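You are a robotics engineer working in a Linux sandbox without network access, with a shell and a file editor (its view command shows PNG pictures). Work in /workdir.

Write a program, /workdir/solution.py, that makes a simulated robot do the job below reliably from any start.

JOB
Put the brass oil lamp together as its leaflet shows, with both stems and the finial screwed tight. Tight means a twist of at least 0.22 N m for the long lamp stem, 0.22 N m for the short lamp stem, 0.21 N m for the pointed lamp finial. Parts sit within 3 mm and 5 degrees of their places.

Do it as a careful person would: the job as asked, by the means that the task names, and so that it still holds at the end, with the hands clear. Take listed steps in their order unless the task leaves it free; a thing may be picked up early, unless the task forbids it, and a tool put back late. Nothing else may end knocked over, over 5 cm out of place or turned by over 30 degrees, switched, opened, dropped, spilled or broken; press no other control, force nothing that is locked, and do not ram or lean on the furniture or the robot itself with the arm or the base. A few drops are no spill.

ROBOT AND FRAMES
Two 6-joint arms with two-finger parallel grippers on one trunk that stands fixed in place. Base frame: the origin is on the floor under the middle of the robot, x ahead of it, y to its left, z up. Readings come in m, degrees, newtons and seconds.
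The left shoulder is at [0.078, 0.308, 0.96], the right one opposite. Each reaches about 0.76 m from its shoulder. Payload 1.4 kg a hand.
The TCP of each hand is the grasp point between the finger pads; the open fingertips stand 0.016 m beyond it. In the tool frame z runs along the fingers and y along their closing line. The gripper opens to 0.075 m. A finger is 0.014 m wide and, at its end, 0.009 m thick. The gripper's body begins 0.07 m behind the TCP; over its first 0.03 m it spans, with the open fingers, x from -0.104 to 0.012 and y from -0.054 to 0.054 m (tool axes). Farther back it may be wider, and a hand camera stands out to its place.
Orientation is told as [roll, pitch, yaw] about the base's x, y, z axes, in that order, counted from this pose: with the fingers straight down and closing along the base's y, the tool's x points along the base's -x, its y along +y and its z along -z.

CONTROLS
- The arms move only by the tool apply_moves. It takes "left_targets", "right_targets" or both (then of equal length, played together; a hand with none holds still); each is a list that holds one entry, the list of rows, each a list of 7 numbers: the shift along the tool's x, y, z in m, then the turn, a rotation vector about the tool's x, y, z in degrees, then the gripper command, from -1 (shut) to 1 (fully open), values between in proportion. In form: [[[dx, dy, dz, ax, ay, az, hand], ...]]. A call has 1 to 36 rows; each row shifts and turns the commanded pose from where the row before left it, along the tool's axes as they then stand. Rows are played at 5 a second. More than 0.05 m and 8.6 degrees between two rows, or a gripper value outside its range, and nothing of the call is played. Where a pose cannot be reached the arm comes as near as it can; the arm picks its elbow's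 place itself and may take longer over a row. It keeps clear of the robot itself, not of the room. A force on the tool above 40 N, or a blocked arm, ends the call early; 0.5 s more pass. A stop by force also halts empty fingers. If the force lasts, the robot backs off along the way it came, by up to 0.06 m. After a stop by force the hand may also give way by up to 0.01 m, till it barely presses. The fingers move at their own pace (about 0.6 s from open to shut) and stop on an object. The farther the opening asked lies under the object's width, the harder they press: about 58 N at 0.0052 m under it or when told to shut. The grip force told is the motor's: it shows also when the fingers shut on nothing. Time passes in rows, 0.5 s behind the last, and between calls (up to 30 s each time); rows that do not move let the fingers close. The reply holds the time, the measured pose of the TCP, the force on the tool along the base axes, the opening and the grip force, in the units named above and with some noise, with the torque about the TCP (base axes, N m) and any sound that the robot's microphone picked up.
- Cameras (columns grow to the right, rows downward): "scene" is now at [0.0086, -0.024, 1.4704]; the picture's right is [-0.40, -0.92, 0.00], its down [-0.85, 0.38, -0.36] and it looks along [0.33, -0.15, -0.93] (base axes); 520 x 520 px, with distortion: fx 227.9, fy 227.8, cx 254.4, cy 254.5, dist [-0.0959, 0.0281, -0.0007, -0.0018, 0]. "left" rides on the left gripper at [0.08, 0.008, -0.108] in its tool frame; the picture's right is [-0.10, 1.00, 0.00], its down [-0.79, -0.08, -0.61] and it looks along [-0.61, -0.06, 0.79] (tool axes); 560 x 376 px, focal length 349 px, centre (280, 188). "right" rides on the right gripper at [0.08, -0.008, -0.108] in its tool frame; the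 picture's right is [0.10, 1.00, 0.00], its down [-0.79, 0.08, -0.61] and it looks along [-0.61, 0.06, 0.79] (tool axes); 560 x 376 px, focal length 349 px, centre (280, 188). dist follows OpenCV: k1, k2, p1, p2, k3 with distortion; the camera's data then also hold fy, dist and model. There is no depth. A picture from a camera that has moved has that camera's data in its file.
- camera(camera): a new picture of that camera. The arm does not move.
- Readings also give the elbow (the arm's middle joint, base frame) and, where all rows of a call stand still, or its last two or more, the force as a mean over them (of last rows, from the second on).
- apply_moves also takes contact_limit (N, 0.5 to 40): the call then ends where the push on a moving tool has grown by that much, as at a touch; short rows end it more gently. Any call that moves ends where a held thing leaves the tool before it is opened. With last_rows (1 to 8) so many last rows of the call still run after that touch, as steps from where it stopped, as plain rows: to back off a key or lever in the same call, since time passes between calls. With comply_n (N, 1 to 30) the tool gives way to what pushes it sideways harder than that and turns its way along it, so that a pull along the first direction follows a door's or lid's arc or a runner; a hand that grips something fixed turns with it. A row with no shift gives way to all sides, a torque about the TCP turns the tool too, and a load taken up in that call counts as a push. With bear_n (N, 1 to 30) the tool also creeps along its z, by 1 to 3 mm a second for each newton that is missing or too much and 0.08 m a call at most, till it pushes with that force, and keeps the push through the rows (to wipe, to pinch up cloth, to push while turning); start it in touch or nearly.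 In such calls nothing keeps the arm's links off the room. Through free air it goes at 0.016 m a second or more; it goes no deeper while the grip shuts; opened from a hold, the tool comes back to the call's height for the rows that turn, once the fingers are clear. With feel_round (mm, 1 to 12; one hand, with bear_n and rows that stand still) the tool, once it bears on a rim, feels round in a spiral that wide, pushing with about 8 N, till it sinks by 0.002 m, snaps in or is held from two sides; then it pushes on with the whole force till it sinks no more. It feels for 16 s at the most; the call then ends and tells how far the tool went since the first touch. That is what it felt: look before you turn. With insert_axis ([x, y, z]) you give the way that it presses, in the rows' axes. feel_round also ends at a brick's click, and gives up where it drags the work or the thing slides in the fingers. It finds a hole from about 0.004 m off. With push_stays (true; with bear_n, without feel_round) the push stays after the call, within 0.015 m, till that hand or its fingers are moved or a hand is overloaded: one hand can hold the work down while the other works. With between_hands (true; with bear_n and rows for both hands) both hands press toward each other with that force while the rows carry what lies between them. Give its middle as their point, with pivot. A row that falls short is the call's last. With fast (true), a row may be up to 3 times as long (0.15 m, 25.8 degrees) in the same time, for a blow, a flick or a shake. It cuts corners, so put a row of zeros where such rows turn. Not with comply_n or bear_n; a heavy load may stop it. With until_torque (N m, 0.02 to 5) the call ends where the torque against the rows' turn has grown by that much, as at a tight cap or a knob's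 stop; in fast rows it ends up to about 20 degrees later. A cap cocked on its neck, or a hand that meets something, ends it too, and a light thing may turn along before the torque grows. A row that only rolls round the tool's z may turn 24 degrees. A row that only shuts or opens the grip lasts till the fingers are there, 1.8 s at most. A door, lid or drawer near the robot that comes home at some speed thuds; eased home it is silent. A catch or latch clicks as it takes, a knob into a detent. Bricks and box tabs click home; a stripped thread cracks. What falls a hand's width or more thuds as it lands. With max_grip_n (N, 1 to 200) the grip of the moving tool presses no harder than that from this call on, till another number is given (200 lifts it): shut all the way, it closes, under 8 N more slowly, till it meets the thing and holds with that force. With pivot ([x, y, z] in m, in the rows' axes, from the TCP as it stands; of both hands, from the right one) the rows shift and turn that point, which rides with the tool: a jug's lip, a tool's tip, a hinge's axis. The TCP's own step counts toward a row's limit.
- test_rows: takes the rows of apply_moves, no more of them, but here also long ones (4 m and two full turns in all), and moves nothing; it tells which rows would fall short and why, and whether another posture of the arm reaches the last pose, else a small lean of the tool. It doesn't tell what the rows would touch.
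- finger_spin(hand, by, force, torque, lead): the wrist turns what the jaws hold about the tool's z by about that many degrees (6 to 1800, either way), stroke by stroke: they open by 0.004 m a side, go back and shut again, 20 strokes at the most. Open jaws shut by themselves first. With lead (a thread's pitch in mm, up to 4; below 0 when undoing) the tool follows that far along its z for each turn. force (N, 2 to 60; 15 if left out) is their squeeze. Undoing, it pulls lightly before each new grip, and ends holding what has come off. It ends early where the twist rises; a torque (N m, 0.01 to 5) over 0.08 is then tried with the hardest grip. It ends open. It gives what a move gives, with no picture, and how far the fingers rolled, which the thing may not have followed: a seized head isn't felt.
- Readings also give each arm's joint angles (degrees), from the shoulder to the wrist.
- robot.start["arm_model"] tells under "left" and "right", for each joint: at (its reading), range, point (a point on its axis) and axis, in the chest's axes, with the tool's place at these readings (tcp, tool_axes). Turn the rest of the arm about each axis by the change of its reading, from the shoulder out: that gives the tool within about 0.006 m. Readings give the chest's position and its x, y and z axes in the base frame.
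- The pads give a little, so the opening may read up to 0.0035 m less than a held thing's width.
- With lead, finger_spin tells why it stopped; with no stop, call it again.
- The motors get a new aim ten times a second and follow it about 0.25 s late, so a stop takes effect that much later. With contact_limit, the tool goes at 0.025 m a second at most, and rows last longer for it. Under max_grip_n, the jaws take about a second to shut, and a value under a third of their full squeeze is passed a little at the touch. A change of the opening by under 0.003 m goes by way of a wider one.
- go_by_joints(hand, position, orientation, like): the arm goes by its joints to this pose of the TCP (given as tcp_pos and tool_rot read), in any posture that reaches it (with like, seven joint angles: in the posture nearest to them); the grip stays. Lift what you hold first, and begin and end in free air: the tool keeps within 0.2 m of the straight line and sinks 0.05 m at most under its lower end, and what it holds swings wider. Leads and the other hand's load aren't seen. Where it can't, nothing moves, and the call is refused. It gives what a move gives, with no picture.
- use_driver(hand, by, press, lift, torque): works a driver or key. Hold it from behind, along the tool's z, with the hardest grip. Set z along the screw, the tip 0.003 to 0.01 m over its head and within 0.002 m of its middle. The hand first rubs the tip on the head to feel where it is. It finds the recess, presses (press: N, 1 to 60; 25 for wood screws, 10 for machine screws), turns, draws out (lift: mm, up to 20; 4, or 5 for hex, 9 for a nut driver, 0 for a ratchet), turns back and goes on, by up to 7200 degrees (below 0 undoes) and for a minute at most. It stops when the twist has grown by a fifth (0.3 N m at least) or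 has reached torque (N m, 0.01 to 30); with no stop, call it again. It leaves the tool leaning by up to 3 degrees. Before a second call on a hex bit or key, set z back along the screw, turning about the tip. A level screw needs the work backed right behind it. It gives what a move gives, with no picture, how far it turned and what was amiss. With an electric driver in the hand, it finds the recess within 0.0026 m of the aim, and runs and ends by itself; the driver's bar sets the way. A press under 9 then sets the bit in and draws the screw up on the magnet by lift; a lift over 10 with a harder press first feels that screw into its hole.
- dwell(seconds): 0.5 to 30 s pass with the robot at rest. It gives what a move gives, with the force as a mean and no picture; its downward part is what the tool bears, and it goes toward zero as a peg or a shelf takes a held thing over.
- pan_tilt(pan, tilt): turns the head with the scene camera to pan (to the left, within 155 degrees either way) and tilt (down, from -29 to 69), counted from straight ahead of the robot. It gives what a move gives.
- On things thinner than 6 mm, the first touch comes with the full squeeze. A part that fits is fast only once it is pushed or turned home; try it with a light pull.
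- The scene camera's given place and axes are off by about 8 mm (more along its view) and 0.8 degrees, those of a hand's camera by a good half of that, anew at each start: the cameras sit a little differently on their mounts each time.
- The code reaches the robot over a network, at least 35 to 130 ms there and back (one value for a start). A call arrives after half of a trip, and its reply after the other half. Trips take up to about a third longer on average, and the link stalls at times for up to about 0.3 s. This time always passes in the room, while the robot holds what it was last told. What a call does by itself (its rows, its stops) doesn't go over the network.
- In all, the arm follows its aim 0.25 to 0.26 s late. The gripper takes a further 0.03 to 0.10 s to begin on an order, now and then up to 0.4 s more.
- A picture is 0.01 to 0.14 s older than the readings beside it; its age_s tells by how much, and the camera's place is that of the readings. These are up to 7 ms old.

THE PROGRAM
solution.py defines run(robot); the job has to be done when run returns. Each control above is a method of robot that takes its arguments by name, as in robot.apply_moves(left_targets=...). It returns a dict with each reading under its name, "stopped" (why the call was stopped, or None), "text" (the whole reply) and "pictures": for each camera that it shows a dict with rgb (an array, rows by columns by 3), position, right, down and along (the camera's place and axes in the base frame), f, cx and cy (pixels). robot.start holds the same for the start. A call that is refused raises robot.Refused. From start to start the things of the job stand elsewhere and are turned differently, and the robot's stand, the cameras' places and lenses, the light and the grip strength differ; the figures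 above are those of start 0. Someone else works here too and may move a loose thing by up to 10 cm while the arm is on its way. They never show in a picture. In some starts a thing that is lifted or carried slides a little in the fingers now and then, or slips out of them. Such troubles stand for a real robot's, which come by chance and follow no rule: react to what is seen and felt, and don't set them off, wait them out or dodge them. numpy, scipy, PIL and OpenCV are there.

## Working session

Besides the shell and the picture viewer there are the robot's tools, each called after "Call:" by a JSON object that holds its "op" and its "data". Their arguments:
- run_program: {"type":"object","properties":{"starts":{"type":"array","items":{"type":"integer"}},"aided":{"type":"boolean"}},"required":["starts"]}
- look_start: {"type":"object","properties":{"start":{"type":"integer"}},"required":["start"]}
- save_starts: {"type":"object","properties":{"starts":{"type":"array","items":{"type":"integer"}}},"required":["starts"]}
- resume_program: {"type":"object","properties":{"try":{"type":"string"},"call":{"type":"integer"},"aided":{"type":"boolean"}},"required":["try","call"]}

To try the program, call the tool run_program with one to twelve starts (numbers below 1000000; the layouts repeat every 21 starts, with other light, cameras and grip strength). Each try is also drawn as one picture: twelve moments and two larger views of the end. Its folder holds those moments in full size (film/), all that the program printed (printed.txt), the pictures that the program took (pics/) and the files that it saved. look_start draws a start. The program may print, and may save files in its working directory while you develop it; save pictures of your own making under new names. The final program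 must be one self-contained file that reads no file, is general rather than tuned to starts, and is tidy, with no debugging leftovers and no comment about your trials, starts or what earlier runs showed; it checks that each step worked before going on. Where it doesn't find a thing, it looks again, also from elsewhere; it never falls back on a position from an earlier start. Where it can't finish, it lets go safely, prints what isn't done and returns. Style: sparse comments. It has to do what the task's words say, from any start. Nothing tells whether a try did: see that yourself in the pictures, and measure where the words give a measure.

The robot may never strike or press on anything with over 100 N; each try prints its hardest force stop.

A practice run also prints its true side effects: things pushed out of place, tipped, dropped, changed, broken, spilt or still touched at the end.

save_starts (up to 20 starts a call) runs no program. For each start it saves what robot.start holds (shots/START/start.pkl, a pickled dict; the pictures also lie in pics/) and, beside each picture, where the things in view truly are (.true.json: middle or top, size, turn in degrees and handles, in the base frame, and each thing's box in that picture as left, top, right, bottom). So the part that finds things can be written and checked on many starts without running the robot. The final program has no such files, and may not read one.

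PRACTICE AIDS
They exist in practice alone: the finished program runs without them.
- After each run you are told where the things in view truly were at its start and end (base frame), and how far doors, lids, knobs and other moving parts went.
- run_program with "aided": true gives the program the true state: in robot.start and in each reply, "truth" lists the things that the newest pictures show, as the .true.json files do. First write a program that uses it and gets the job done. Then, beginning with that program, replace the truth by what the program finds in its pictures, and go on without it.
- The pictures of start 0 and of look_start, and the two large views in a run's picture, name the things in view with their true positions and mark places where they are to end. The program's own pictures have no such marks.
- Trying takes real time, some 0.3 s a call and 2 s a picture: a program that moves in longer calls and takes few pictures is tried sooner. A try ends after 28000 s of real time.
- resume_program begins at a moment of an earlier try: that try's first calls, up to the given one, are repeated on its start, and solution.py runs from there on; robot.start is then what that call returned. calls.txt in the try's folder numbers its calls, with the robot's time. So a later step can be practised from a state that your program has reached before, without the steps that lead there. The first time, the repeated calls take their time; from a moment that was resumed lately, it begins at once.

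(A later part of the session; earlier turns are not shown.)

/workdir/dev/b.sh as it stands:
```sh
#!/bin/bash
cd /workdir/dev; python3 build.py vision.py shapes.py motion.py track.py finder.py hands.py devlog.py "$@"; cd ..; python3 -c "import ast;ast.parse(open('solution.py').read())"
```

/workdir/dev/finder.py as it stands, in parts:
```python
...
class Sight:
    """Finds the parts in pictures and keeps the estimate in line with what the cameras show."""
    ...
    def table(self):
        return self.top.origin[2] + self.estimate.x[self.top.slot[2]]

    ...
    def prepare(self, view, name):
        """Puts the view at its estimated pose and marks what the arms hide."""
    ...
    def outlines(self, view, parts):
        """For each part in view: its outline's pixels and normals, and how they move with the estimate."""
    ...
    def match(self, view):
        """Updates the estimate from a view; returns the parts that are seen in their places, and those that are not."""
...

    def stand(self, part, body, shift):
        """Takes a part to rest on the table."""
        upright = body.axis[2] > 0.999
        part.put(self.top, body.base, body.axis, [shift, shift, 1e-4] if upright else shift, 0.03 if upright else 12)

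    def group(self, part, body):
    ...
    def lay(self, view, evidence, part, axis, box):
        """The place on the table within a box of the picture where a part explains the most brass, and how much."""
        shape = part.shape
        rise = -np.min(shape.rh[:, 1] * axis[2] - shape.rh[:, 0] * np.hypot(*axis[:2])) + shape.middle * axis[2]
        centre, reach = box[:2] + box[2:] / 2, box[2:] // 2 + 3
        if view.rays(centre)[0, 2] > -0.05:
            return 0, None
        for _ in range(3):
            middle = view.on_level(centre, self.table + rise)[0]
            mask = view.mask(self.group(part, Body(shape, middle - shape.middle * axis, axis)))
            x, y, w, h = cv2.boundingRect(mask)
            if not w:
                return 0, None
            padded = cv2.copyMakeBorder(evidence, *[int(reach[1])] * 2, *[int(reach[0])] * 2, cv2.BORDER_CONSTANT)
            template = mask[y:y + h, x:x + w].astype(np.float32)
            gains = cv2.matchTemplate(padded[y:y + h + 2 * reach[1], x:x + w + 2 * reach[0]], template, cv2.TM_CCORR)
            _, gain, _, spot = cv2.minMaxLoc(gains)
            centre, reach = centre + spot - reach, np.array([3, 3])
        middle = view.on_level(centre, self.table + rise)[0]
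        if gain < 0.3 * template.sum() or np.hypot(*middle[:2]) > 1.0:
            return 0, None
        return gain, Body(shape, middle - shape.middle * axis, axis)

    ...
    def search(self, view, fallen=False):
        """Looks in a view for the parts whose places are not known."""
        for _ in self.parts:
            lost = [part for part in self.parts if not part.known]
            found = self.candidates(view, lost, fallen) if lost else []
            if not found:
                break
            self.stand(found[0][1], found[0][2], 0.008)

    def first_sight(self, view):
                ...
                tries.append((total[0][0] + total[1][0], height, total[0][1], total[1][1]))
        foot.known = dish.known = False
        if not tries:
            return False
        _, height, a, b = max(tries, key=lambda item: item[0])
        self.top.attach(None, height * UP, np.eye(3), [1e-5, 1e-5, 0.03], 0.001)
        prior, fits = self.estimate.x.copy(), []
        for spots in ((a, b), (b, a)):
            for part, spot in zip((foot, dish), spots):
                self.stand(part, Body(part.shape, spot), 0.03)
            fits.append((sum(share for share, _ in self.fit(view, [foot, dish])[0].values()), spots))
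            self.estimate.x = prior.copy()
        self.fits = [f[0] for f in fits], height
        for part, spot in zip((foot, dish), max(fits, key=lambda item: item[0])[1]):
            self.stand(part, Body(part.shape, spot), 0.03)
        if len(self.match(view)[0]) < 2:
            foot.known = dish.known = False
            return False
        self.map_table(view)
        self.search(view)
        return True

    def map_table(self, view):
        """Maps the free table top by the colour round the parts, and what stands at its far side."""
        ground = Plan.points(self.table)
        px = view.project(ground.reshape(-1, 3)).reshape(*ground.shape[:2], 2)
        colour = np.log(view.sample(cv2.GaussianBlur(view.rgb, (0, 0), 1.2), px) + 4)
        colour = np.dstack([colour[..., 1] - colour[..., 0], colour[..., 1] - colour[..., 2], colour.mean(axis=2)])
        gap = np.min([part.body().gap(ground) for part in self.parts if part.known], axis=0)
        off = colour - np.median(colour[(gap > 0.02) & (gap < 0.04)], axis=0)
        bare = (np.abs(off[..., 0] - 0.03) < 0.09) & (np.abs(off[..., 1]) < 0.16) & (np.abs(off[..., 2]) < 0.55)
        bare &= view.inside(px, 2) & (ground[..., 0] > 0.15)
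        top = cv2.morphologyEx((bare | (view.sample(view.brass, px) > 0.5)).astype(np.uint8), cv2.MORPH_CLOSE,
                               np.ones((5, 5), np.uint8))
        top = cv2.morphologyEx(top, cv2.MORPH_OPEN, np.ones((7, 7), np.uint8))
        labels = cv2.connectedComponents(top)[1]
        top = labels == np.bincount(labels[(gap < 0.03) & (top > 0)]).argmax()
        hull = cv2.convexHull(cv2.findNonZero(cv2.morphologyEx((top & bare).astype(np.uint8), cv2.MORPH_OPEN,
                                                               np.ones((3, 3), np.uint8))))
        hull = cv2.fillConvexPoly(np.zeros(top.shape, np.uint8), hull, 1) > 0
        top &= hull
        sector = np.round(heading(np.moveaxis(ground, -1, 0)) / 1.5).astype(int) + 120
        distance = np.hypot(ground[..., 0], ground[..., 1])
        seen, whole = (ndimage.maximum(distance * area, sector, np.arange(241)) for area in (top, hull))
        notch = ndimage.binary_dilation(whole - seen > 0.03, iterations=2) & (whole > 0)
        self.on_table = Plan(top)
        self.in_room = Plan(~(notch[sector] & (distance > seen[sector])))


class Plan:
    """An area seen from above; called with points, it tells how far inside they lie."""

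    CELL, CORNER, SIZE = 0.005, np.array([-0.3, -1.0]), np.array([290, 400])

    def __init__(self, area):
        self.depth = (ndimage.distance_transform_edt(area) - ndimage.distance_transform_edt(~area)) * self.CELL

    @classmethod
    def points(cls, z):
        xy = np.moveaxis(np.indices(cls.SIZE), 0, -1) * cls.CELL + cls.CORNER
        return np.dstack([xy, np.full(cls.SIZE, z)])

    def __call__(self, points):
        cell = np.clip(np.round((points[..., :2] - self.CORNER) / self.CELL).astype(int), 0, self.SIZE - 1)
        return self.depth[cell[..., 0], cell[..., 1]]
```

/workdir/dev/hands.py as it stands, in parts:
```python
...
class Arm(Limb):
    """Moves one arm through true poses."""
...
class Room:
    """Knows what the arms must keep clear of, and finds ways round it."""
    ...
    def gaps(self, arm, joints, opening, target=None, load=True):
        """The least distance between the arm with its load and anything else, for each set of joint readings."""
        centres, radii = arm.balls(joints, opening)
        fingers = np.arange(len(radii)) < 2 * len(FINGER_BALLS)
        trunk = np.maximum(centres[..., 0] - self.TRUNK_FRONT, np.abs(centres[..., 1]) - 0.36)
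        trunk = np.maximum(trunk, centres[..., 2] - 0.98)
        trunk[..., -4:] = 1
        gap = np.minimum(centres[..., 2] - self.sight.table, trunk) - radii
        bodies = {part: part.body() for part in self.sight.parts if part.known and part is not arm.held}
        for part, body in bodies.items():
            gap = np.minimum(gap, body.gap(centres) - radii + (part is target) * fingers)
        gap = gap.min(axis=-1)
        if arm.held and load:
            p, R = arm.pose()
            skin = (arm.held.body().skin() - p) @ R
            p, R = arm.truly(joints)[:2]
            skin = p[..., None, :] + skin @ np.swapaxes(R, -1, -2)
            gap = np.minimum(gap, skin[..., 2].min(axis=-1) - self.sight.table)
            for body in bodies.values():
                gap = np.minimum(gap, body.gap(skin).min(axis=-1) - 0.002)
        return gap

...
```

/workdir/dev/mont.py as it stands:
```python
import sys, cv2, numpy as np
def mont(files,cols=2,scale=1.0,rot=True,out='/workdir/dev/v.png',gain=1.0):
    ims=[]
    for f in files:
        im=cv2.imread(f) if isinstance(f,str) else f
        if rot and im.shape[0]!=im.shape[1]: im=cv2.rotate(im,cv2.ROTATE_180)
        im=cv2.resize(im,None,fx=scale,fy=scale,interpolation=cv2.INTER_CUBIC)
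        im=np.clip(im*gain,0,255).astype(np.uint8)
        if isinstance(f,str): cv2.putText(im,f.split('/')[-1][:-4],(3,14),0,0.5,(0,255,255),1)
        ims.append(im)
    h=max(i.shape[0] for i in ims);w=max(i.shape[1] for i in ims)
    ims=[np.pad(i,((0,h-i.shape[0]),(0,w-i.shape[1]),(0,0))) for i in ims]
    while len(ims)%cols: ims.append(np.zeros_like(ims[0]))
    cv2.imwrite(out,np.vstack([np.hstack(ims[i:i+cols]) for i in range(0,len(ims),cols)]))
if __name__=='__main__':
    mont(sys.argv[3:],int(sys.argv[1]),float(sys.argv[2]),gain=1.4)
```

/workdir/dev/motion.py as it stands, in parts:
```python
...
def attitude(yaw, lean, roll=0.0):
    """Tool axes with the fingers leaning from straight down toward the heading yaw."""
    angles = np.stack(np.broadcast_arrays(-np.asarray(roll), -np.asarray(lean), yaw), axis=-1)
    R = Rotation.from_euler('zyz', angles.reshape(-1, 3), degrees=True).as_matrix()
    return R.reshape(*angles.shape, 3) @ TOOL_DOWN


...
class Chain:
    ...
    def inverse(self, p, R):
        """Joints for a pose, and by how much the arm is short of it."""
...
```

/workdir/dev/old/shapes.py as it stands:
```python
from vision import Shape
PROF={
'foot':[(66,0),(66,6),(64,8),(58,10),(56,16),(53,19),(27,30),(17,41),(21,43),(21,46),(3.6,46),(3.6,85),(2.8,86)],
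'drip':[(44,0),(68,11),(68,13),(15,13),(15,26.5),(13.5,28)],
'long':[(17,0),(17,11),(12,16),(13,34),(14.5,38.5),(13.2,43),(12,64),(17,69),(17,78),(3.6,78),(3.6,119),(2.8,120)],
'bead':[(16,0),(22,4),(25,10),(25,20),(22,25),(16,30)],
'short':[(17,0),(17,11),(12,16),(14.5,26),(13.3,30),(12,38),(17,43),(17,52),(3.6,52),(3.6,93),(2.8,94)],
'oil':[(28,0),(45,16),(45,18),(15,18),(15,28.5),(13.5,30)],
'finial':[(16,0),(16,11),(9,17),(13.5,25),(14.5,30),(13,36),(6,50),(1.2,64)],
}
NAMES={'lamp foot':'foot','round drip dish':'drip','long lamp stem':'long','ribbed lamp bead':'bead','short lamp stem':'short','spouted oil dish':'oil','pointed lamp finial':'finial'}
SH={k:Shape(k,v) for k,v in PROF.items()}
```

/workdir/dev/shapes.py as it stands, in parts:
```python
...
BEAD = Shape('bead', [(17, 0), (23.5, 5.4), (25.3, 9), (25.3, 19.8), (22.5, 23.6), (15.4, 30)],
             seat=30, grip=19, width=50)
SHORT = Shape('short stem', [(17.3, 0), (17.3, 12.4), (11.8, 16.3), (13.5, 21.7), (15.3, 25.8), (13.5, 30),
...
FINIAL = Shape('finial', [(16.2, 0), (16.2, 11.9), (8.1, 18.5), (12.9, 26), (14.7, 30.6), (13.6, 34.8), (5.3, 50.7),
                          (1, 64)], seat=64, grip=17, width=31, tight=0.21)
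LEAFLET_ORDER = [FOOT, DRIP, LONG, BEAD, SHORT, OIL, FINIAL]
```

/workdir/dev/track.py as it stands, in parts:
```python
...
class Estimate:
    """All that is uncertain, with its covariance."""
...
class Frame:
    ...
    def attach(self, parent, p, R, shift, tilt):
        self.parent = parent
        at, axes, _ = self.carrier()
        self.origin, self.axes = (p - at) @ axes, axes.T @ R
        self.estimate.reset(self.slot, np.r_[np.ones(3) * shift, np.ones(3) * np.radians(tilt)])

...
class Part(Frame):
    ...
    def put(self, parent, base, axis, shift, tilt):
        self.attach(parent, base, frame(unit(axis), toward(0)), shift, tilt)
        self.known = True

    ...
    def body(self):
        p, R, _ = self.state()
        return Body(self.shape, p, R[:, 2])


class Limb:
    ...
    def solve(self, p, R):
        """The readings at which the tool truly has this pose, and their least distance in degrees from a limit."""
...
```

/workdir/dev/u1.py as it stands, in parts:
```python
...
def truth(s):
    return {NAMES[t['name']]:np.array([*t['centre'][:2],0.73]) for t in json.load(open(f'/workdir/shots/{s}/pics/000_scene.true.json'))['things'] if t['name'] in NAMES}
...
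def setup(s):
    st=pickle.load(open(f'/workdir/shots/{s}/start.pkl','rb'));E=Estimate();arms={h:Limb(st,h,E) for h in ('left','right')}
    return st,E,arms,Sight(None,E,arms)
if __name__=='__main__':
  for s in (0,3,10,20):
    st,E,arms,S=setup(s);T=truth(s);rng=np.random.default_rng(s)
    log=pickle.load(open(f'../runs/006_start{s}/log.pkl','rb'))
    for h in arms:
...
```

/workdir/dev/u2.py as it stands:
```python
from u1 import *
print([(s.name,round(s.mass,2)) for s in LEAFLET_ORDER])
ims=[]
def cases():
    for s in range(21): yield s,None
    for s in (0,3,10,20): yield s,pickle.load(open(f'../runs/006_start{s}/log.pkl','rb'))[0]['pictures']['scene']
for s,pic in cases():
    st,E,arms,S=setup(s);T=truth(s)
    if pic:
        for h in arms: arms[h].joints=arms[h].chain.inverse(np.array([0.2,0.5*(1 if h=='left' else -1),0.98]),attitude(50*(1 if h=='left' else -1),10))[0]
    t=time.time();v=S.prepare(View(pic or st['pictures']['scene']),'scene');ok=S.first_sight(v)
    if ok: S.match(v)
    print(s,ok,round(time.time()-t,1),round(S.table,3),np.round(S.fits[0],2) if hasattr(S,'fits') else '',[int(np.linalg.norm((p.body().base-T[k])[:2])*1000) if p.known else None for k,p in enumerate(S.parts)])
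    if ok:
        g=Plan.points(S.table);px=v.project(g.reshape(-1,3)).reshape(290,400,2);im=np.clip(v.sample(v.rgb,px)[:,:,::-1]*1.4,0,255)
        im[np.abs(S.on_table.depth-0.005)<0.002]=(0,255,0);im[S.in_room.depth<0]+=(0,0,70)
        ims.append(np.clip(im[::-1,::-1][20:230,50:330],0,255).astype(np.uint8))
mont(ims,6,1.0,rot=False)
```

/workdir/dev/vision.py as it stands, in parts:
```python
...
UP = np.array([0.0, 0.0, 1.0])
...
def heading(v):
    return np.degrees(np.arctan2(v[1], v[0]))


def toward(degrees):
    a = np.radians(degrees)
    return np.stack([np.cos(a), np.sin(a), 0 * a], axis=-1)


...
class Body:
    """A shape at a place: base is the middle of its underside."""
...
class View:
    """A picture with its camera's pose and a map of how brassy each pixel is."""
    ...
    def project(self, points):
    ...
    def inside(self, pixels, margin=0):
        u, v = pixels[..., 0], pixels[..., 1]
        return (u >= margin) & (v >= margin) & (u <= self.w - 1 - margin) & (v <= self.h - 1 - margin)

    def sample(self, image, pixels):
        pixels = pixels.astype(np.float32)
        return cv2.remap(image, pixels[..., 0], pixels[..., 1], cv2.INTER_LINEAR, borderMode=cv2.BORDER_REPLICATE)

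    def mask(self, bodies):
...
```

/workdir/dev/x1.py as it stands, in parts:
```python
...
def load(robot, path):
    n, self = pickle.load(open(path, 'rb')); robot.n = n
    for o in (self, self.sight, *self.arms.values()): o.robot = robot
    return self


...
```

View /workdir/dev/v.png

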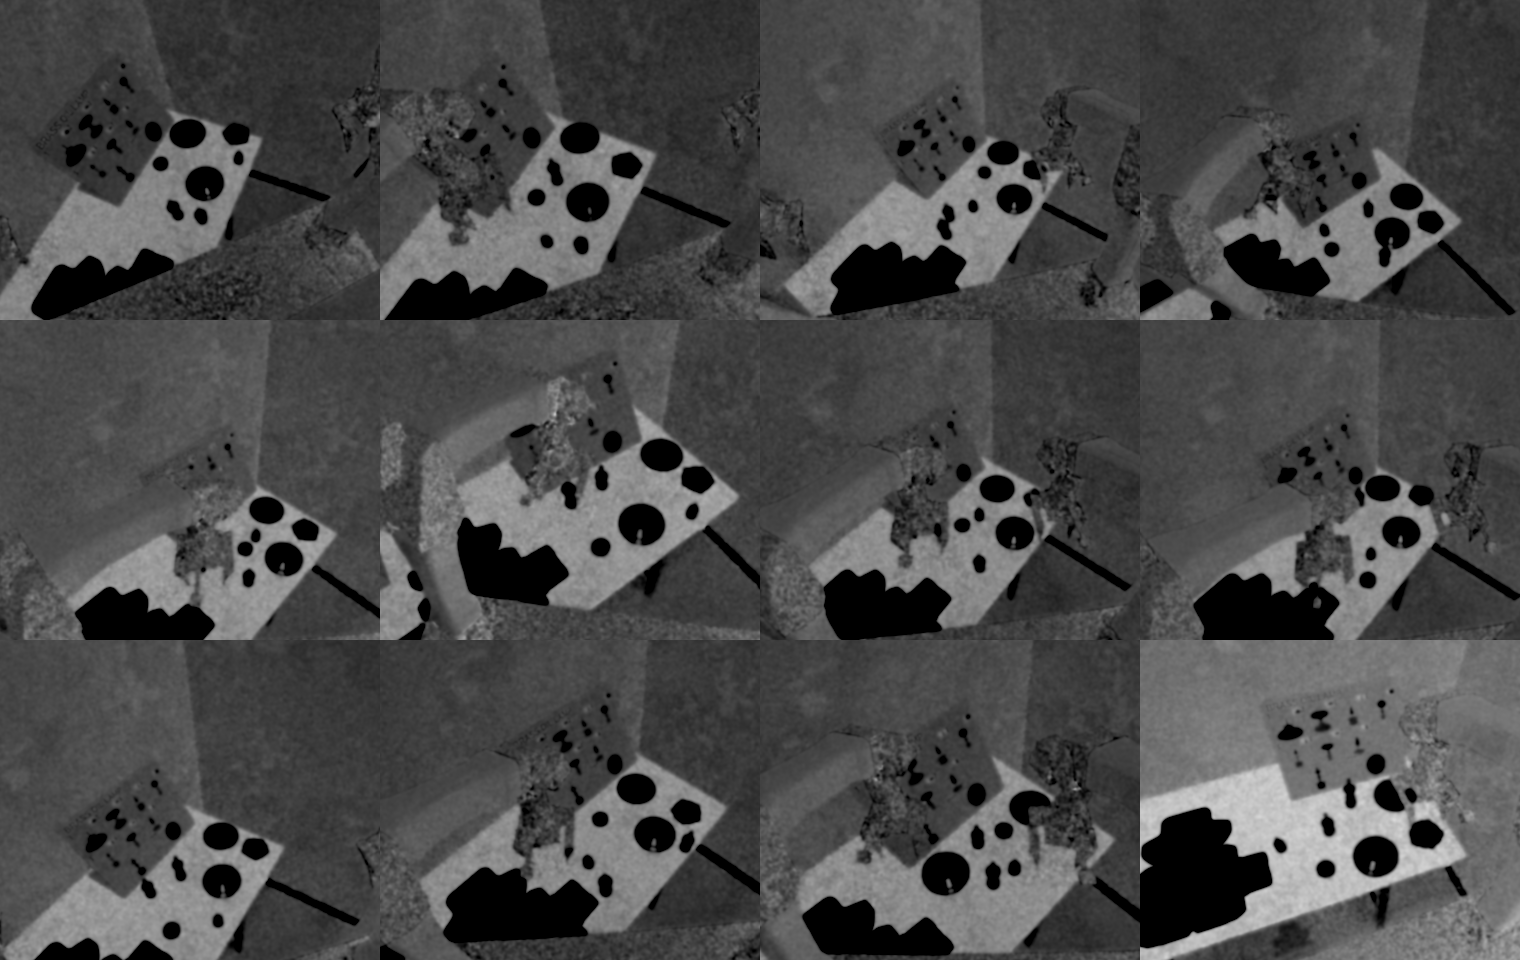

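```bash
cd /workdir/dev; python3 - <<'E'
t=open('finder.py').read()
a=t.index('    def map_table');b=t.index('class Plan')
t=t[:a]+'''    def map_table(self, view):
        """Maps the table top by the colour round the parts, and the pale leaflet that stands on it."""
        ground = Plan.points(self.table)
        px = view.project(ground.reshape(-1, 3)).reshape(*ground.shape[:2], 2)
        colour = np.log(view.sample(cv2.GaussianBlur(view.rgb, (0, 0), 1.2), px) + 4)
        gap = np.min([part.body().gap(ground) for part in self.parts if part.known], axis=0)
        near = (gap > 0.015) & (gap < 0.04)
        green = colour[..., 1] - colour[..., 0]
        green -= np.percentile(green[near], 75)
        shown = view.inside(px, 2) & (ground[..., 0] > 0.15) & (view.sample(view.hidden, px) == 0)
        bare = Plan.patch((green > -0.04) & shown, near)
        top = Plan.hull(np.argwhere(bare))
        pale = Plan.patch(top & shown & (green < -0.05) & (green > -0.2) & (view.sample(view.brass, px) < 0.3), top, 7)
        corners, eye = np.argwhere(pale), (view.eye[:2] - Plan.CORNER) / Plan.CELL
        leaflet = Plan.hull(np.vstack([corners, 2 * corners - eye])) if len(corners) > 100 else pale
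        self.on_table, self.in_room = Plan(top & ~leaflet), Plan(~leaflet)
        self.on_bare = Plan(top & ~leaflet & ~Plan.patch(top & (green < -0.5), top, 7))


'''+t[b:]
t=t.replace('''    def __call__(self, points):''','''    @classmethod
    def hull(cls, cells):
        corners = cv2.convexHull(cells[:, ::-1].astype(np.int32))
        return cv2.fillConvexPoly(np.zeros(cls.SIZE, np.uint8), corners, 1) > 0

    @staticmethod
    def patch(area, where, width=3):
        """The connected piece of an area, without its thin bits, that has most in common with another."""
        labels = ndimage.label(ndimage.binary_opening(area, np.ones((width, width))))[0]
        return labels == 1 + np.bincount(labels[where], minlength=2)[1:].argmax()

    def __call__(self, points):''')
open('finder.py','w').write(t)
t=open('u2.py').read()
t=t.replace("im[S.in_room.depth<0]+=(0,0,70)","im[S.in_room.depth<0]+=(0,0,70);im[np.abs(S.on_bare.depth-0.02)<0.002]=(255,0,0)")
open('u2.py','w').write(t)
E
python3 u2.py
```

```text
[('lamp foot', np.float64(2.5)), ('drip dish', np.float64(0.56)), ('long stem', np.float64(0.45)), ('bead', np.float64(0.42)), ('short stem', np.float64(0.33)), ('oil dish', np.float64(0.41)), ('finial', np.float64(0.22))]
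0 True 2.5 0.743 [1.81 1.67] [10, 16, 331, 14, 91, 15, 271]
1 True 1.5 0.728 [1.81 1.71] [24, 37, None, 200, 195, None, 111]
2 True 1.8 0.739 [1.76 1.63] [14, 20, None, 256, 251, 21, 142]
3 True 2.0 0.722 [1.74 1.55] [9, 15, 468, 11, 96, 9, 148]
4 True 1.7 0.727 [1.79 1.75] [4, 14, 4, 165, None, 11, 94]
5 True 2.2 0.71 [1.8  1.72] [4, 9, None, 346, 160, None, 147]
6 True 0.8 0.724 [1.8  1.76] [19, 21, None, None, None, None, None]
7 True 2.0 0.71 [1.82 1.7 ] [12, 19, 12, 14, None, 14, 198]
8 True 2.1 0.733 [1.64 1.78] [13, 17, None, 249, 89, 15, 76]
9 True 1.5 0.735 [1.79 1.64] [12, 5, None, 9, None, 7, 170]
10 True 2.4 0.724 [1.81 1.67] [5, 6, 5, 3, 2, None, 362]
11 True 2.3 0.733 [1.74 1.64] [7, 9, 6, 5, None, 4, 300]
12 True 2.4 0.745 [1.68 1.82] [5, 12, None, 11, 104, 10, 198]
13 True 2.3 0.743 [1.8  1.69] [13, 19, None, 271, 158, None, 211]
14 True 2.5 0.722 [1.79 1.69] [11, 22, None, 260, 104, 16, 131]
15 True 1.3 0.711 [1.82 1.66] [15, 23, None, 16, None, 20, 17]
16 True 2.1 0.733 [1.82 1.69] [6, 1, None, 5, 127, 3, 267]
17 True 2.6 0.751 [1.75 1.61] [0, 4, None, 6, 290, 5, 321]
18 True 2.2 0.71 [1.81 1.8 ] [16, 13, 13, 14, None, None, 159]
19 True 2.9 0.732 [1.84 1.75] [2, 8, None, 2, 89, 14, 450]
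20 True 2.4 0.728 [1.74 1.76] [246, 246, 9, 10, None, 6, 148]
0 True 2.5 0.747 [1.79 1.66] [12, 18, None, 16, 92, 16, 272]
3 True 2.1 0.72 [1.74 1.56] [8, 13, 5, 8, 7, 7, 250]
10 True 2.1 0.724 [1.82 1.67] [5, 9, 8, 4, 348, 12, 100]
20 True 2.4 0.747 [1.75 1.56] [10, 11, 10, 10, 299, 17, 146]
```

View /workdir/dev/v.png

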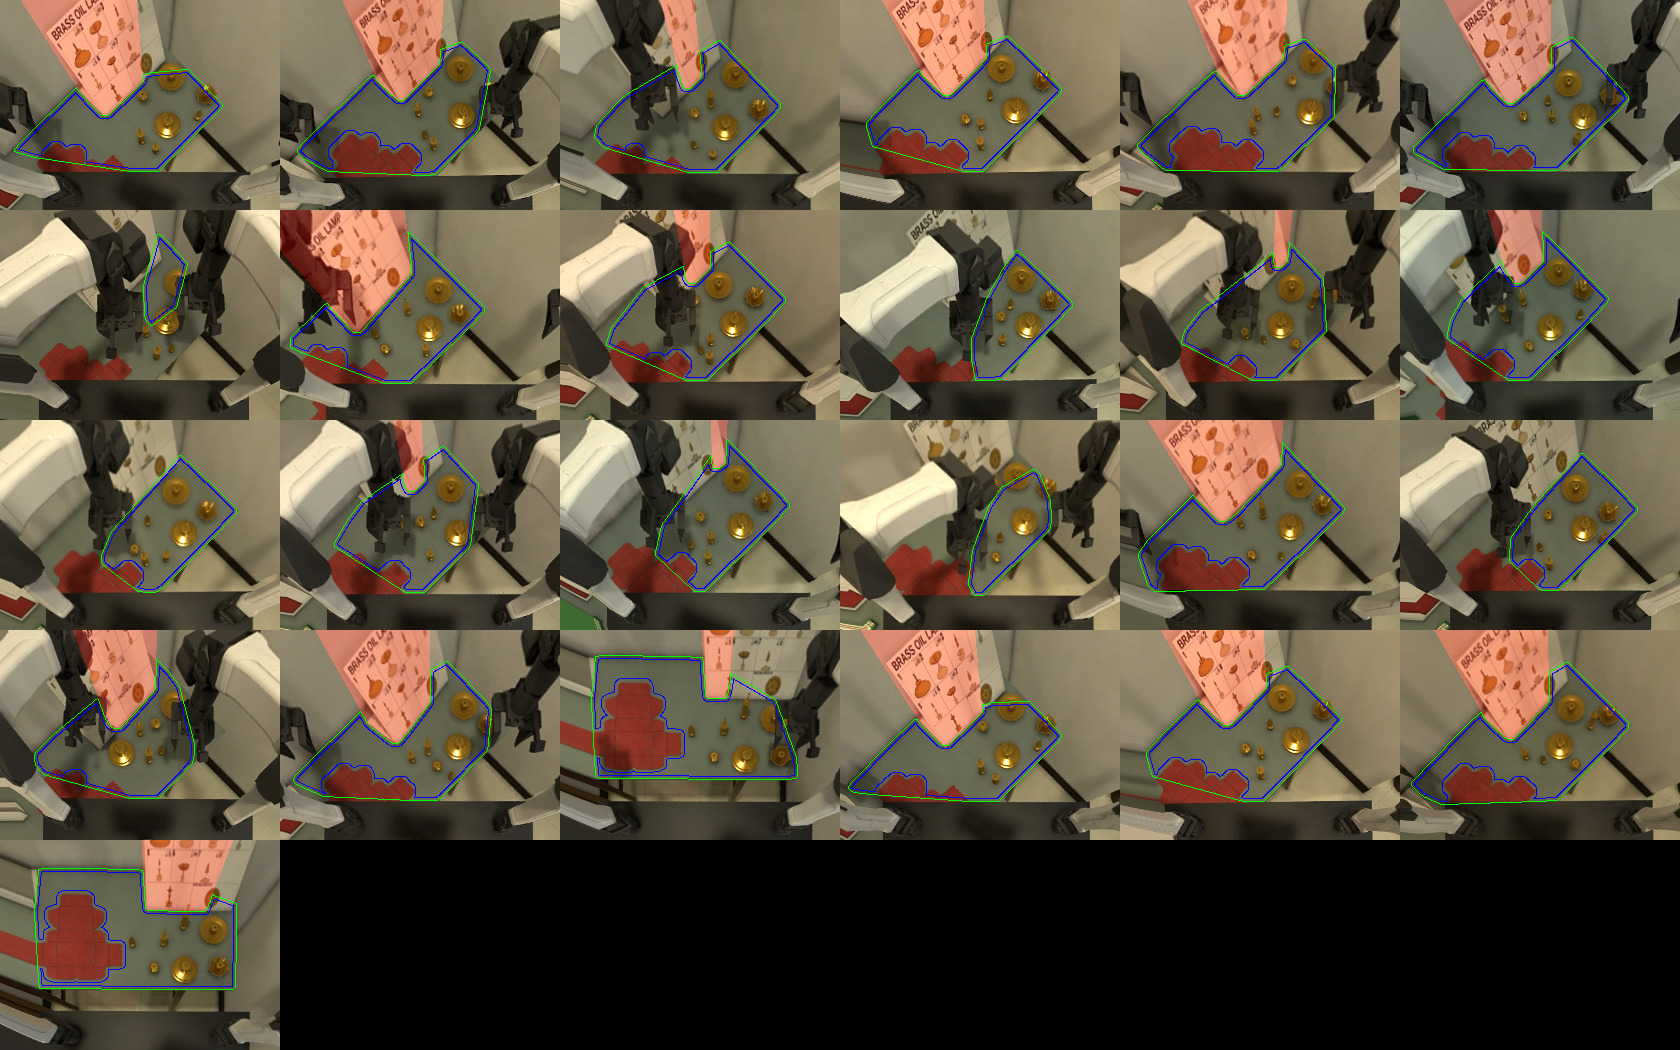

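```bash
cd /workdir/dev; python3 - <<'E'
t=open('finder.py').read()
t=t.replace('''        top = Plan.hull(np.argwhere(bare))
        pale = Plan.patch(top & shown & (green < -0.05) & (green > -0.2) & (view.sample(view.brass, px) < 0.3), top, 7)
''','''        top = Plan.hull(cv2.boxPoints(cv2.minAreaRect(np.argwhere(bare | (gap < 0.01)).astype(np.float32))))
        pale = shown & (green < -0.05) & (green > -0.2) & (view.sample(view.brass, px) < 0.3)
        pale &= (Plan(top).depth > 0.02) & (colour.mean(axis=2) > np.median(colour[bare]) - 0.2)
        pale = Plan.patch(pale, top)
''')
open('finder.py','w').write(t)
E
python3 u2.py
```

```text
[('lamp foot', np.float64(2.5)), ('drip dish', np.float64(0.56)), ('long stem', np.float64(0.45)), ('bead', np.float64(0.42)), ('short stem', np.float64(0.33)), ('oil dish', np.float64(0.41)), ('finial', np.float64(0.22))]
0 True 4.0 0.743 [1.81 1.67] [10, 16, None, 14, 91, 15, 271]
1 True 2.4 0.728 [1.81 1.71] [21, 34, None, 31, 192, None, 114]
2 True 2.2 0.74 [1.76 1.63] [13, 18, None, 14, 254, 21, 100]
3 True 2.1 0.722 [1.74 1.55] [9, 15, None, 11, 96, 9, 148]
4 True 1.9 0.726 [1.79 1.75] [7, 17, 7, 12, None, 13, 94]
5 True 2.0 0.715 [1.8  1.72] [6, 6, None, 2, 156, None, 74]
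6 True 1.0 0.724 [1.8  1.76] [19, 21, None, None, None, None, None]
7 True 2.3 0.71 [1.82 1.7 ] [12, 19, 12, 14, None, 14, 198]
8 True 2.2 0.736 [1.64 1.78] [12, 14, None, None, 87, 10, 78]
9 True 1.9 0.735 [1.79 1.64] [12, 5, None, 9, None, 7, 170]
10 True 2.3 0.724 [1.81 1.67] [4, 6, 6, 3, 3, None, 364]
11 True 2.8 0.733 [1.74 1.64] [7, 9, 6, 5, None, 4, 300]
12 True 2.1 0.745 [1.68 1.82] [5, 12, None, 11, 104, 10, 198]
13 True 1.9 0.744 [1.8  1.69] [7, 11, None, 10, None, None, 204]
14 True 2.5 0.722 [1.79 1.69] [9, 18, None, 12, 102, 14, 103]
15 True 1.7 0.712 [1.82 1.66] [15, 22, None, None, None, 19, 17]
16 True 2.7 0.733 [1.82 1.69] [6, 1, None, 5, 127, 3, 267]
17 True 2.5 0.751 [1.75 1.61] [0, 4, None, 6, 290, 5, 321]
18 True 2.2 0.71 [1.81 1.8 ] [16, 13, 13, 14, None, None, 159]
19 True 3.0 0.735 [1.84 1.75] [2, 8, None, 2, 90, 15, 217]
20 True 3.2 0.728 [1.74 1.76] [246, 246, 9, 10, None, 6, 148]
0 True 3.3 0.747 [1.79 1.66] [12, 18, None, 16, 92, 16, 272]
3 True 2.8 0.72 [1.74 1.56] [8, 13, 5, 8, 7, 6, 9]
10 True 1.8 0.724 [1.82 1.67] [5, 9, 8, 4, None, 12, 100]
20 True 2.2 0.747 [1.75 1.56] [10, 11, 10, 10, None, 17, 146]
```

View /workdir/dev/v.png

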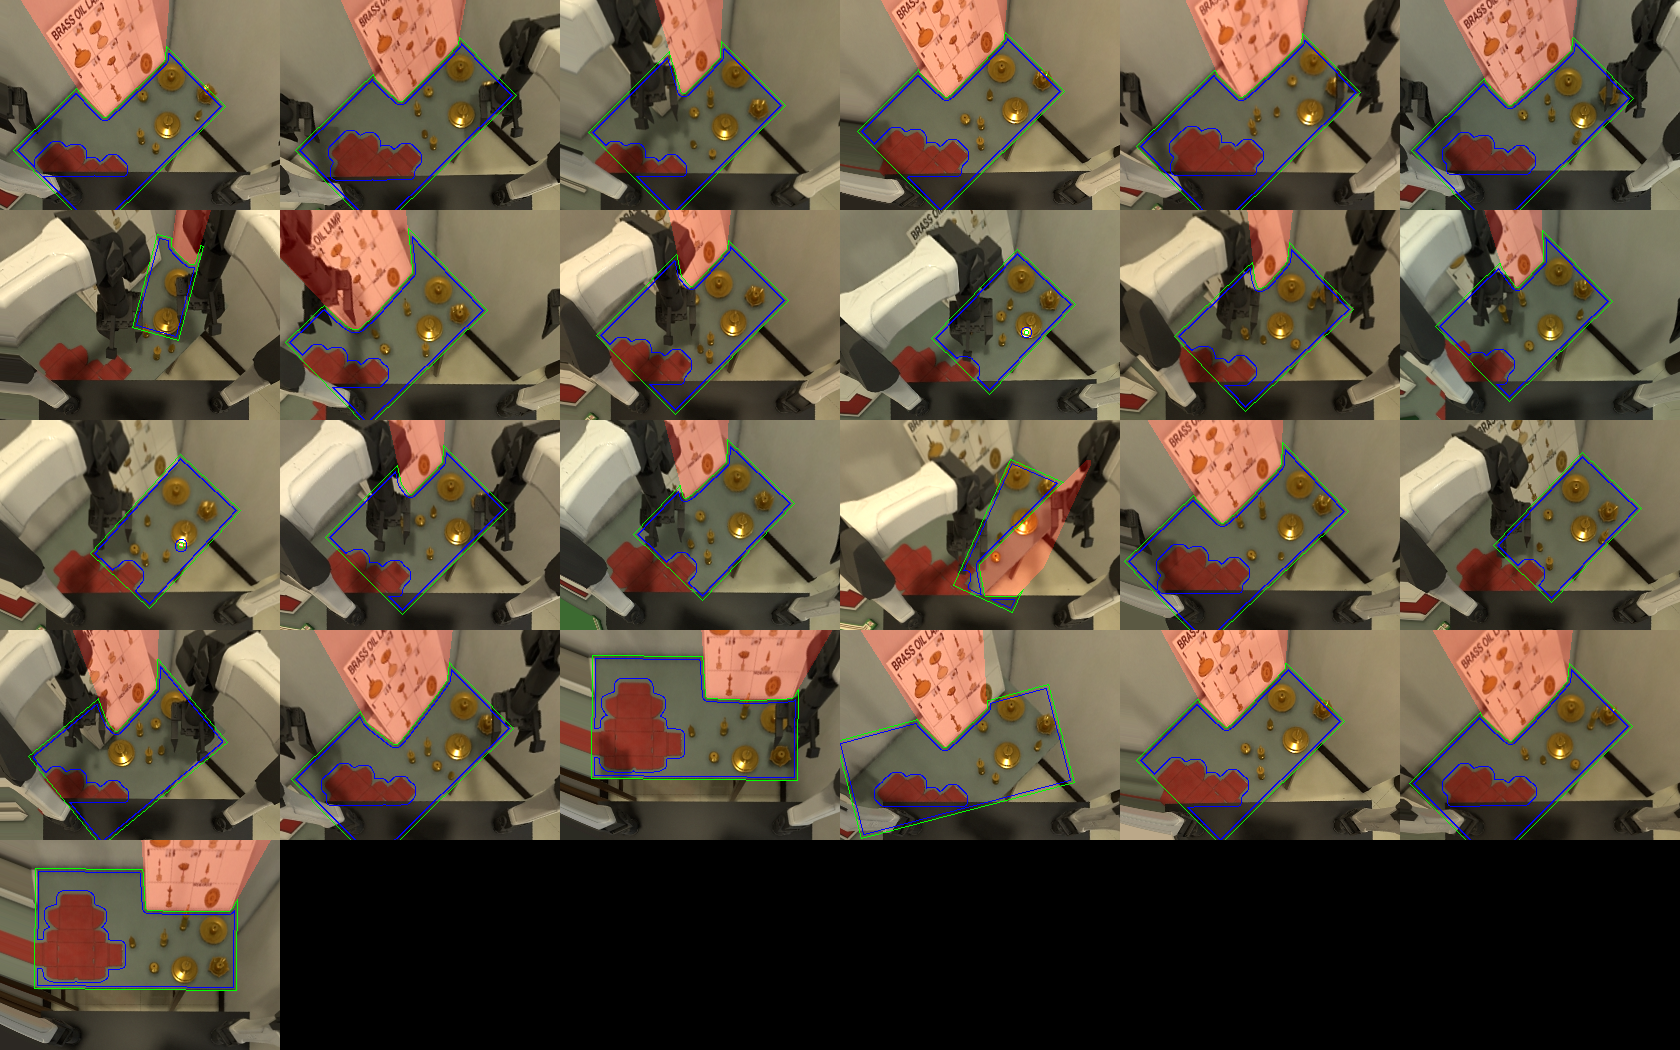

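```bash
cd /workdir/dev; cat > w1.py <<'E'
from u1 import *
ims=[]
for s in (0,3,10,20):
    st,E,arms,S=setup(s);T=truth(s);pic=pickle.load(open(f'../runs/006_start{s}/log.pkl','rb'))[0]['pictures']['scene']
    for h in arms: arms[h].joints=arms[h].chain.inverse(np.array([0.2,0.5*(1 if h=='left' else -1),0.98]),attitude(50*(1 if h=='left' else -1),10))[0]
    v=S.prepare(View(pic),'scene')
    for k,p in enumerate(S.parts): p.put(None,T[k],UP,[0.002,0.002,1e-4],0.03)
    S.match(v);c=v.project(np.mean(list(T.values()),0))[0].astype(int)
    m=v.mask([p.body() for p in S.parts]);sl=np.s_[c[1]-65:c[1]+65,c[0]-70:c[0]+70]
    ims+=[np.clip(v.rgb[:,:,::-1]*1.4,0,255)[sl].astype(np.uint8),np.dstack([m*255,v.brass*255,v.brass*255])[sl].astype(np.uint8)]
    print([(int(v.mask([p.body()]).sum()),int((v.brass*cv2.dilate(v.mask([p.body()]),np.ones((5,5),np.uint8))).sum())) for p in S.parts])
mont(ims,4,3.0,rot=False)
E
python3 w1.py
```

```text
[(994, 886), (761, 723), (224, 168), (169, 135), (165, 125), (371, 353), (110, 78)]
[(1377, 1205), (1027, 983), (337, 269), (286, 242), (264, 206), (500, 484), (154, 115)]
[(1087, 981), (838, 786), (227, 188), (223, 182), (196, 145), (397, 396), (128, 88)]
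[(1439, 1353), (1043, 1001), (280, 207), (282, 234), (232, 179), (621, 635), (168, 122)]
```

View /workdir/dev/v.png

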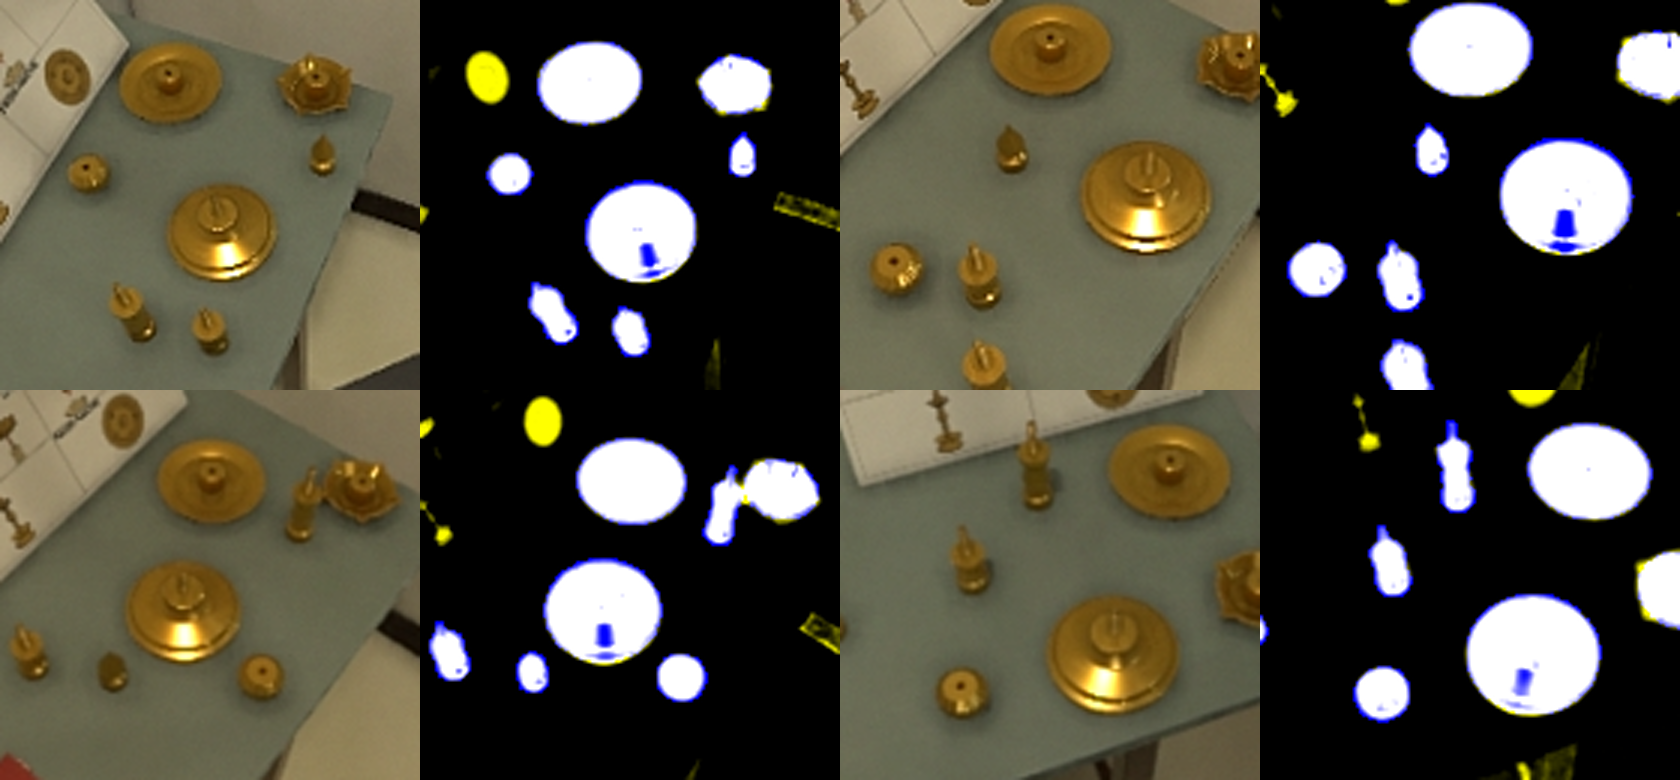

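```bash
cd /workdir/dev; python3 - <<'E'
t=open('finder.py').read()
t=t.replace('''            template = mask[y:y + h, x:x + w].astype(np.float32)
''','''            template = cv2.GaussianBlur(mask.astype(np.float32), (0, 0), 0.9)[y:y + h, x:x + w]
            template = np.clip((template - 0.6) / 0.35, 0, 1)
''')
t=t.replace('''            _, gain, _, spot = cv2.minMaxLoc(gains)
''','''            _, gain, _, spot = cv2.minMaxLoc(gains + np.sum(template * (1 - template)))
''')
t=t.replace('''        top = Plan.hull(cv2.boxPoints(cv2.minAreaRect(np.argwhere(bare | (gap < 0.01)).astype(np.float32))))
''','''        top = Plan.rectangle(bare | (gap < 0.01))
''')
t=t.replace('''    @staticmethod
    def patch(''','''    @classmethod
    def rectangle(cls, area):
        """The rectangle round an area that runs along most of its edge."""
        edge = np.argwhere(area & ~ndimage.binary_erosion(area))
        a = np.radians(np.arange(0, 90, 0.5))
        axes = np.array([[np.cos(a), np.sin(a)], [-np.sin(a), np.cos(a)]]).transpose(2, 0, 1)
        turned = edge @ axes.transpose(0, 2, 1)
        low, high = turned.min(axis=1, keepdims=True), turned.max(axis=1, keepdims=True)
        k = np.exp(-np.minimum(turned - low, high - turned).min(axis=2) / 2).sum(axis=1).argmax()
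        return cls.hull(np.where([[0, 0], [0, 1], [1, 1], [1, 0]], high[k], low[k]) @ axes[k])

    @staticmethod
    def patch(''')
open('finder.py','w').write(t)
E
python3 u2.py
```

```text
[('lamp foot', np.float64(2.5)), ('drip dish', np.float64(0.56)), ('long stem', np.float64(0.45)), ('bead', np.float64(0.42)), ('short stem', np.float64(0.33)), ('oil dish', np.float64(0.41)), ('finial', np.float64(0.22))]
0 True 3.5 0.749 [1.78 1.63] [16, 25, 16, 21, 15, 21, 21]
1 True 2.2 0.726 [1.8  1.71] [26, 40, 25, 35, 32, None, 28]
2 True 3.8 0.741 [1.75 1.63] [14, 19, 17, 16, 15, 21, 16]
3 True 2.9 0.729 [1.74 1.58] [9, 17, 10, 14, 12, 10, 14]
4 True 2.6 0.734 [1.82 1.74] [12, 23, 12, 18, 13, 20, 14]
5 True 2.8 0.716 [1.79 1.69] [8, 11, 9, 6, 8, None, 266]
6 True 1.3 0.729 [1.8  1.77] [17, 20, None, None, 17, None, None]
7 True 2.8 0.717 [1.81 1.71] [15, 23, 16, 17, 20, 18, 17]
8 True 2.6 0.727 [1.63 1.78] [10, 14, 10, None, 11, 13, 12]
9 True 1.6 0.739 [1.79 1.64] [10, 6, None, 9, 9, 3, 8]
10 True 2.2 0.73 [1.81 1.67] [4, 8, 6, 3, 5, None, 4]
11 True 2.6 0.733 [1.74 1.64] [9, 12, 9, 8, 10, 6, 10]
12 True 2.7 0.74 [1.66 1.82] [7, 14, 8, 13, 9, 11, 12]
13 True 2.0 0.743 [1.8  1.68] [9, 15, None, 13, 10, None, 13]
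14 True 2.5 0.716 [1.79 1.7 ] [12, 23, 9, 14, 14, 17, 12]
15 True 2.1 0.715 [1.79 1.66] [20, 29, None, 21, None, 26, 22]
16 True 4.0 0.726 [1.84 1.7 ] [4, 2, 2, 3, 3, 5, 1]
17 True 3.3 0.746 [1.64 1.76] [8, 13, 8, 12, 11, 13, 10]
18 True 3.3 0.715 [1.82 1.81] [15, 10, 11, 12, 12, None, 10]
19 True 4.7 0.732 [1.84 1.74] [4, 11, 5, 5, 5, 17, 6]
20 True 5.1 0.736 [1.73 1.76] [245, 247, 10, 11, 12, 7, 14]
0 True 5.0 0.746 [1.78 1.64] [16, 24, 16, 21, 15, 19, 20]
3 True 3.3 0.726 [1.75 1.57] [10, 19, 10, 14, 13, 11, 15]
10 True 3.6 0.727 [1.82 1.67] [6, 10, 10, 6, 7, 15, 6]
20 True 3.7 0.748 [1.77 1.56] [10, 11, 11, 10, 11, 17, 10]
```

```bash
cd /workdir/dev; python3 - <<'E'
t=open('finder.py').read()
t=t.replace('''    def stand(self, part, body, shift):
        """Takes a part to rest on the table."""
        upright = body.axis[2] > 0.999
        part.put(self.top, body.base, body.axis, [shift, shift, 1e-4] if upright else shift, 0.03 if upright else 12)
''','''    def stand(self, part, body, shift, view=None):
        """Takes a part to rest on the table, where a view shows it."""
        upright = body.axis[2] > 0.999
        part.put(self.top, body.base, body.axis, [shift, shift, 1e-4] if upright else shift, 0.03 if upright else 12)
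        if view:
            for _, _, J in self.outlines(view, [part]).values():
                self.estimate.P = np.linalg.inv(np.linalg.inv(self.estimate.P) + J.T @ J / len(J))
''')
t=t.replace("self.stand(found[0][1], found[0][2], 0.008)","self.stand(found[0][1], found[0][2], 0.1, view)")
t=t.replace('''            for part, spot in zip((foot, dish), spots):
                self.stand(part, Body(part.shape, spot), 0.03)
''','''            for part, spot in zip((foot, dish), spots):
                self.stand(part, Body(part.shape, spot), 0.1, view)
''')
t=t.replace('''max(fits, key=lambda item: item[0])[1]):
            self.stand(part, Body(part.shape, spot), 0.03)''','''max(fits, key=lambda item: item[0])[1]):
            self.stand(part, Body(part.shape, spot), 0.1, view)''')
open('finder.py','w').write(t)
t=open('hands.py').read()
t=t.replace('''        gap = np.minimum(centres[..., 2] - self.sight.table, trunk) - radii
''','''        height = centres[..., 2] - self.sight.table
        gap = np.minimum.reduce([height, trunk, np.maximum(self.sight.in_room(centres), height - 0.3)]) - radii
''')
open('hands.py','w').write(t)
t=open('shapes.py').read()
t=t.replace("seat=30, grip=19","seat=30, grip=21").replace("seat=64, grip=17","seat=64, grip=20")
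open('shapes.py','w').write(t)
E
cat > f1.py <<'E'
from u1 import *
from hands import *
class Fake:
    def __init__(s,st): s.start=st
def world(s):
    st=pickle.load(open(f'/workdir/shots/{s}/start.pkl','rb'));E=Estimate();arms={h:Arm(Fake(st),h,E) for h in ('left','right')}
    S=Sight(None,E,arms);S.top.attach(None,0.73*UP,np.eye(3),1e-4,0.001);T=truth(s)
    for k,p in enumerate(S.parts):
        if k in T: S.stand(p,Body(p.shape,T[k]),0.001)
    S.in_room=Plan(np.ones(Plan.SIZE,bool));S.in_room.depth[:]=1
    return arms,S,Room(S),T
if __name__=='__main__':
  for s in range(21):
    arms,S,room,T=world(s);out=[]
    leans=np.arange(20,66,5);offs=np.arange(-90,91,5)
    for k,part in enumerate(S.parts):
        if k==0: continue
        if k not in T: out.append('   ?   ');continue
        sh=part.shape;h=sum(q.shape.seat for q in S.parts[:k]);res=''
        for arm in (arms['right'],arms['left']):
            lean,off=np.meshgrid(leans,offs,indexing='ij');op=min(0.075,sh.width+0.02)
            yaw=heading(T[k]-arm.chain.base)+off;R=attitude(yaw,lean);p=T[k]+sh.grip*UP-0.003*toward(yaw)
            js=[arm.solve(p+d,R) for d in (0,-0.04*R[...,2],-0.09*R[...,2],0.03*UP)]
            sl=np.min([a[1] for a in js],0);gp=np.min([room.gaps(arm,a[0],op,part) for a in js],0)
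            pick=(sl>2)&(gp>0.005)
            yaw=heading(T[0]-arm.chain.base)+off;R=attitude(yaw,lean);p=T[0]+(h+sh.grip)*UP-0.003*toward(yaw)
            js=[arm.solve(p+d,R) for d in (0,0.052*UP,-0.04*R[...,2])];m=np.min([a[1] for a in js],0)>3
            stroke=(js[0][1]>4).sum(1).max()*5
            ok=pick.any(1)&m.any(1)
            res+=arm.name[0].upper() if ok.any() else ('p' if pick.any() else ('b' if ((sl>2)).any() and k not in(1,5) else '-'))
            res+=('%3d'%stroke if sh.tight else ('m' if m.any() else '-'))
        out.append(res)
        part.put(S.parts[0],T[0]+h*UP,UP,1e-4,0.01)
    print('%2d'%s,'foot r %.2f'%np.linalg.norm((T[0]-arms['right'].chain.base)[:2]),'drip %.3f'%np.linalg.norm((T[1]-arms['right'].chain.base)[:2]),' | '.join(out))
E
python3 f1.py
```

```text
 0 foot r 0.42 drip 0.634 Rm-m | R185L145 | RmLm | R185L145 | Rm-m | R145b135
 1 foot r 0.45 drip 0.679 Rm-m | R185L115 | RmLm | R165L 95 | Rm-m | R145p 85
 2 foot r 0.42 drip 0.644 Rm-m | R185L155 | RmLm | R185L145 | Rm-m | R145L135
 3 foot r 0.46 drip 0.683 Rm-m | R185L125 | RmLm | R155L115 | Rm-m | R145p 95
 4 foot r 0.44 drip 0.690 Rm-m | R185L 95 | Rmbm | R165L 85 | Rm-m | R145p 65
 5 foot r 0.43 drip 0.607 Rm-m | R185L115 | RmLm | R175L105 | Rm-m | R145p 95
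 6 foot r 0.47 drip 0.626 Rm-m | R185L135 | RmLm | R155L125 | Rm-m | R145L115
 7 foot r 0.51 drip 0.651 RmLm | R165L175 | RmLm | R145L145 | RmLm | R145L145
 8 foot r 0.47 drip 0.671 Rm-m | R185L135 | RmLm | R155L125 | Rm-m | R145L115
 9 foot r 0.42 drip 0.651 Rm-m | R185L115 | RmLm | R185L105 | Rm-m | R145p 85
10 foot r 0.47 drip 0.618 Rm-m | R185L155 | RmLm | R155L145 | Rm-m | R145L135
11 foot r 0.49 drip 0.715 -m-m | R185L165 | RmLm | R155L145 | Rm-m | R145L145
12 foot r 0.44 drip 0.653 Rm-m | R185L115 | RmLm | R165L 95 | Rm-m | R145p 85
13 foot r 0.46 drip 0.683 Rm-m | R185L115 | RmLm | R155L105 | Rm-m | R145p 95
14 foot r 0.49 drip 0.724 -m-m | R185L105 | RmLm | R155L 85 | Rm-m | R145p 75
15 foot r 0.51 drip 0.737 -m-m | R165L 75 | Rmpm | R145b 65 | Rm-- | R145p 35
16 foot r 0.49 drip 0.671 Rm-m | R185L125 | RmLm | R155L115 | Rm-m | R145p105
17 foot r 0.46 drip 0.663 Rm-m | R185L105 | RmLm | R155L 95 | Rm-m | R145p 75
18 foot r 0.56 drip 0.615 Rm-m | R145L185 | RmLm | R135L185 | Rm-m | R125L155
19 foot r 0.43 drip 0.619 Rm-m | R185L125 | RmLm | R175L115 | Rm-m | R145p105
20 foot r 0.36 drip 0.533 Rm-m | R185b135 | RmLm | R185L125 | Rm-m | R155L115
```

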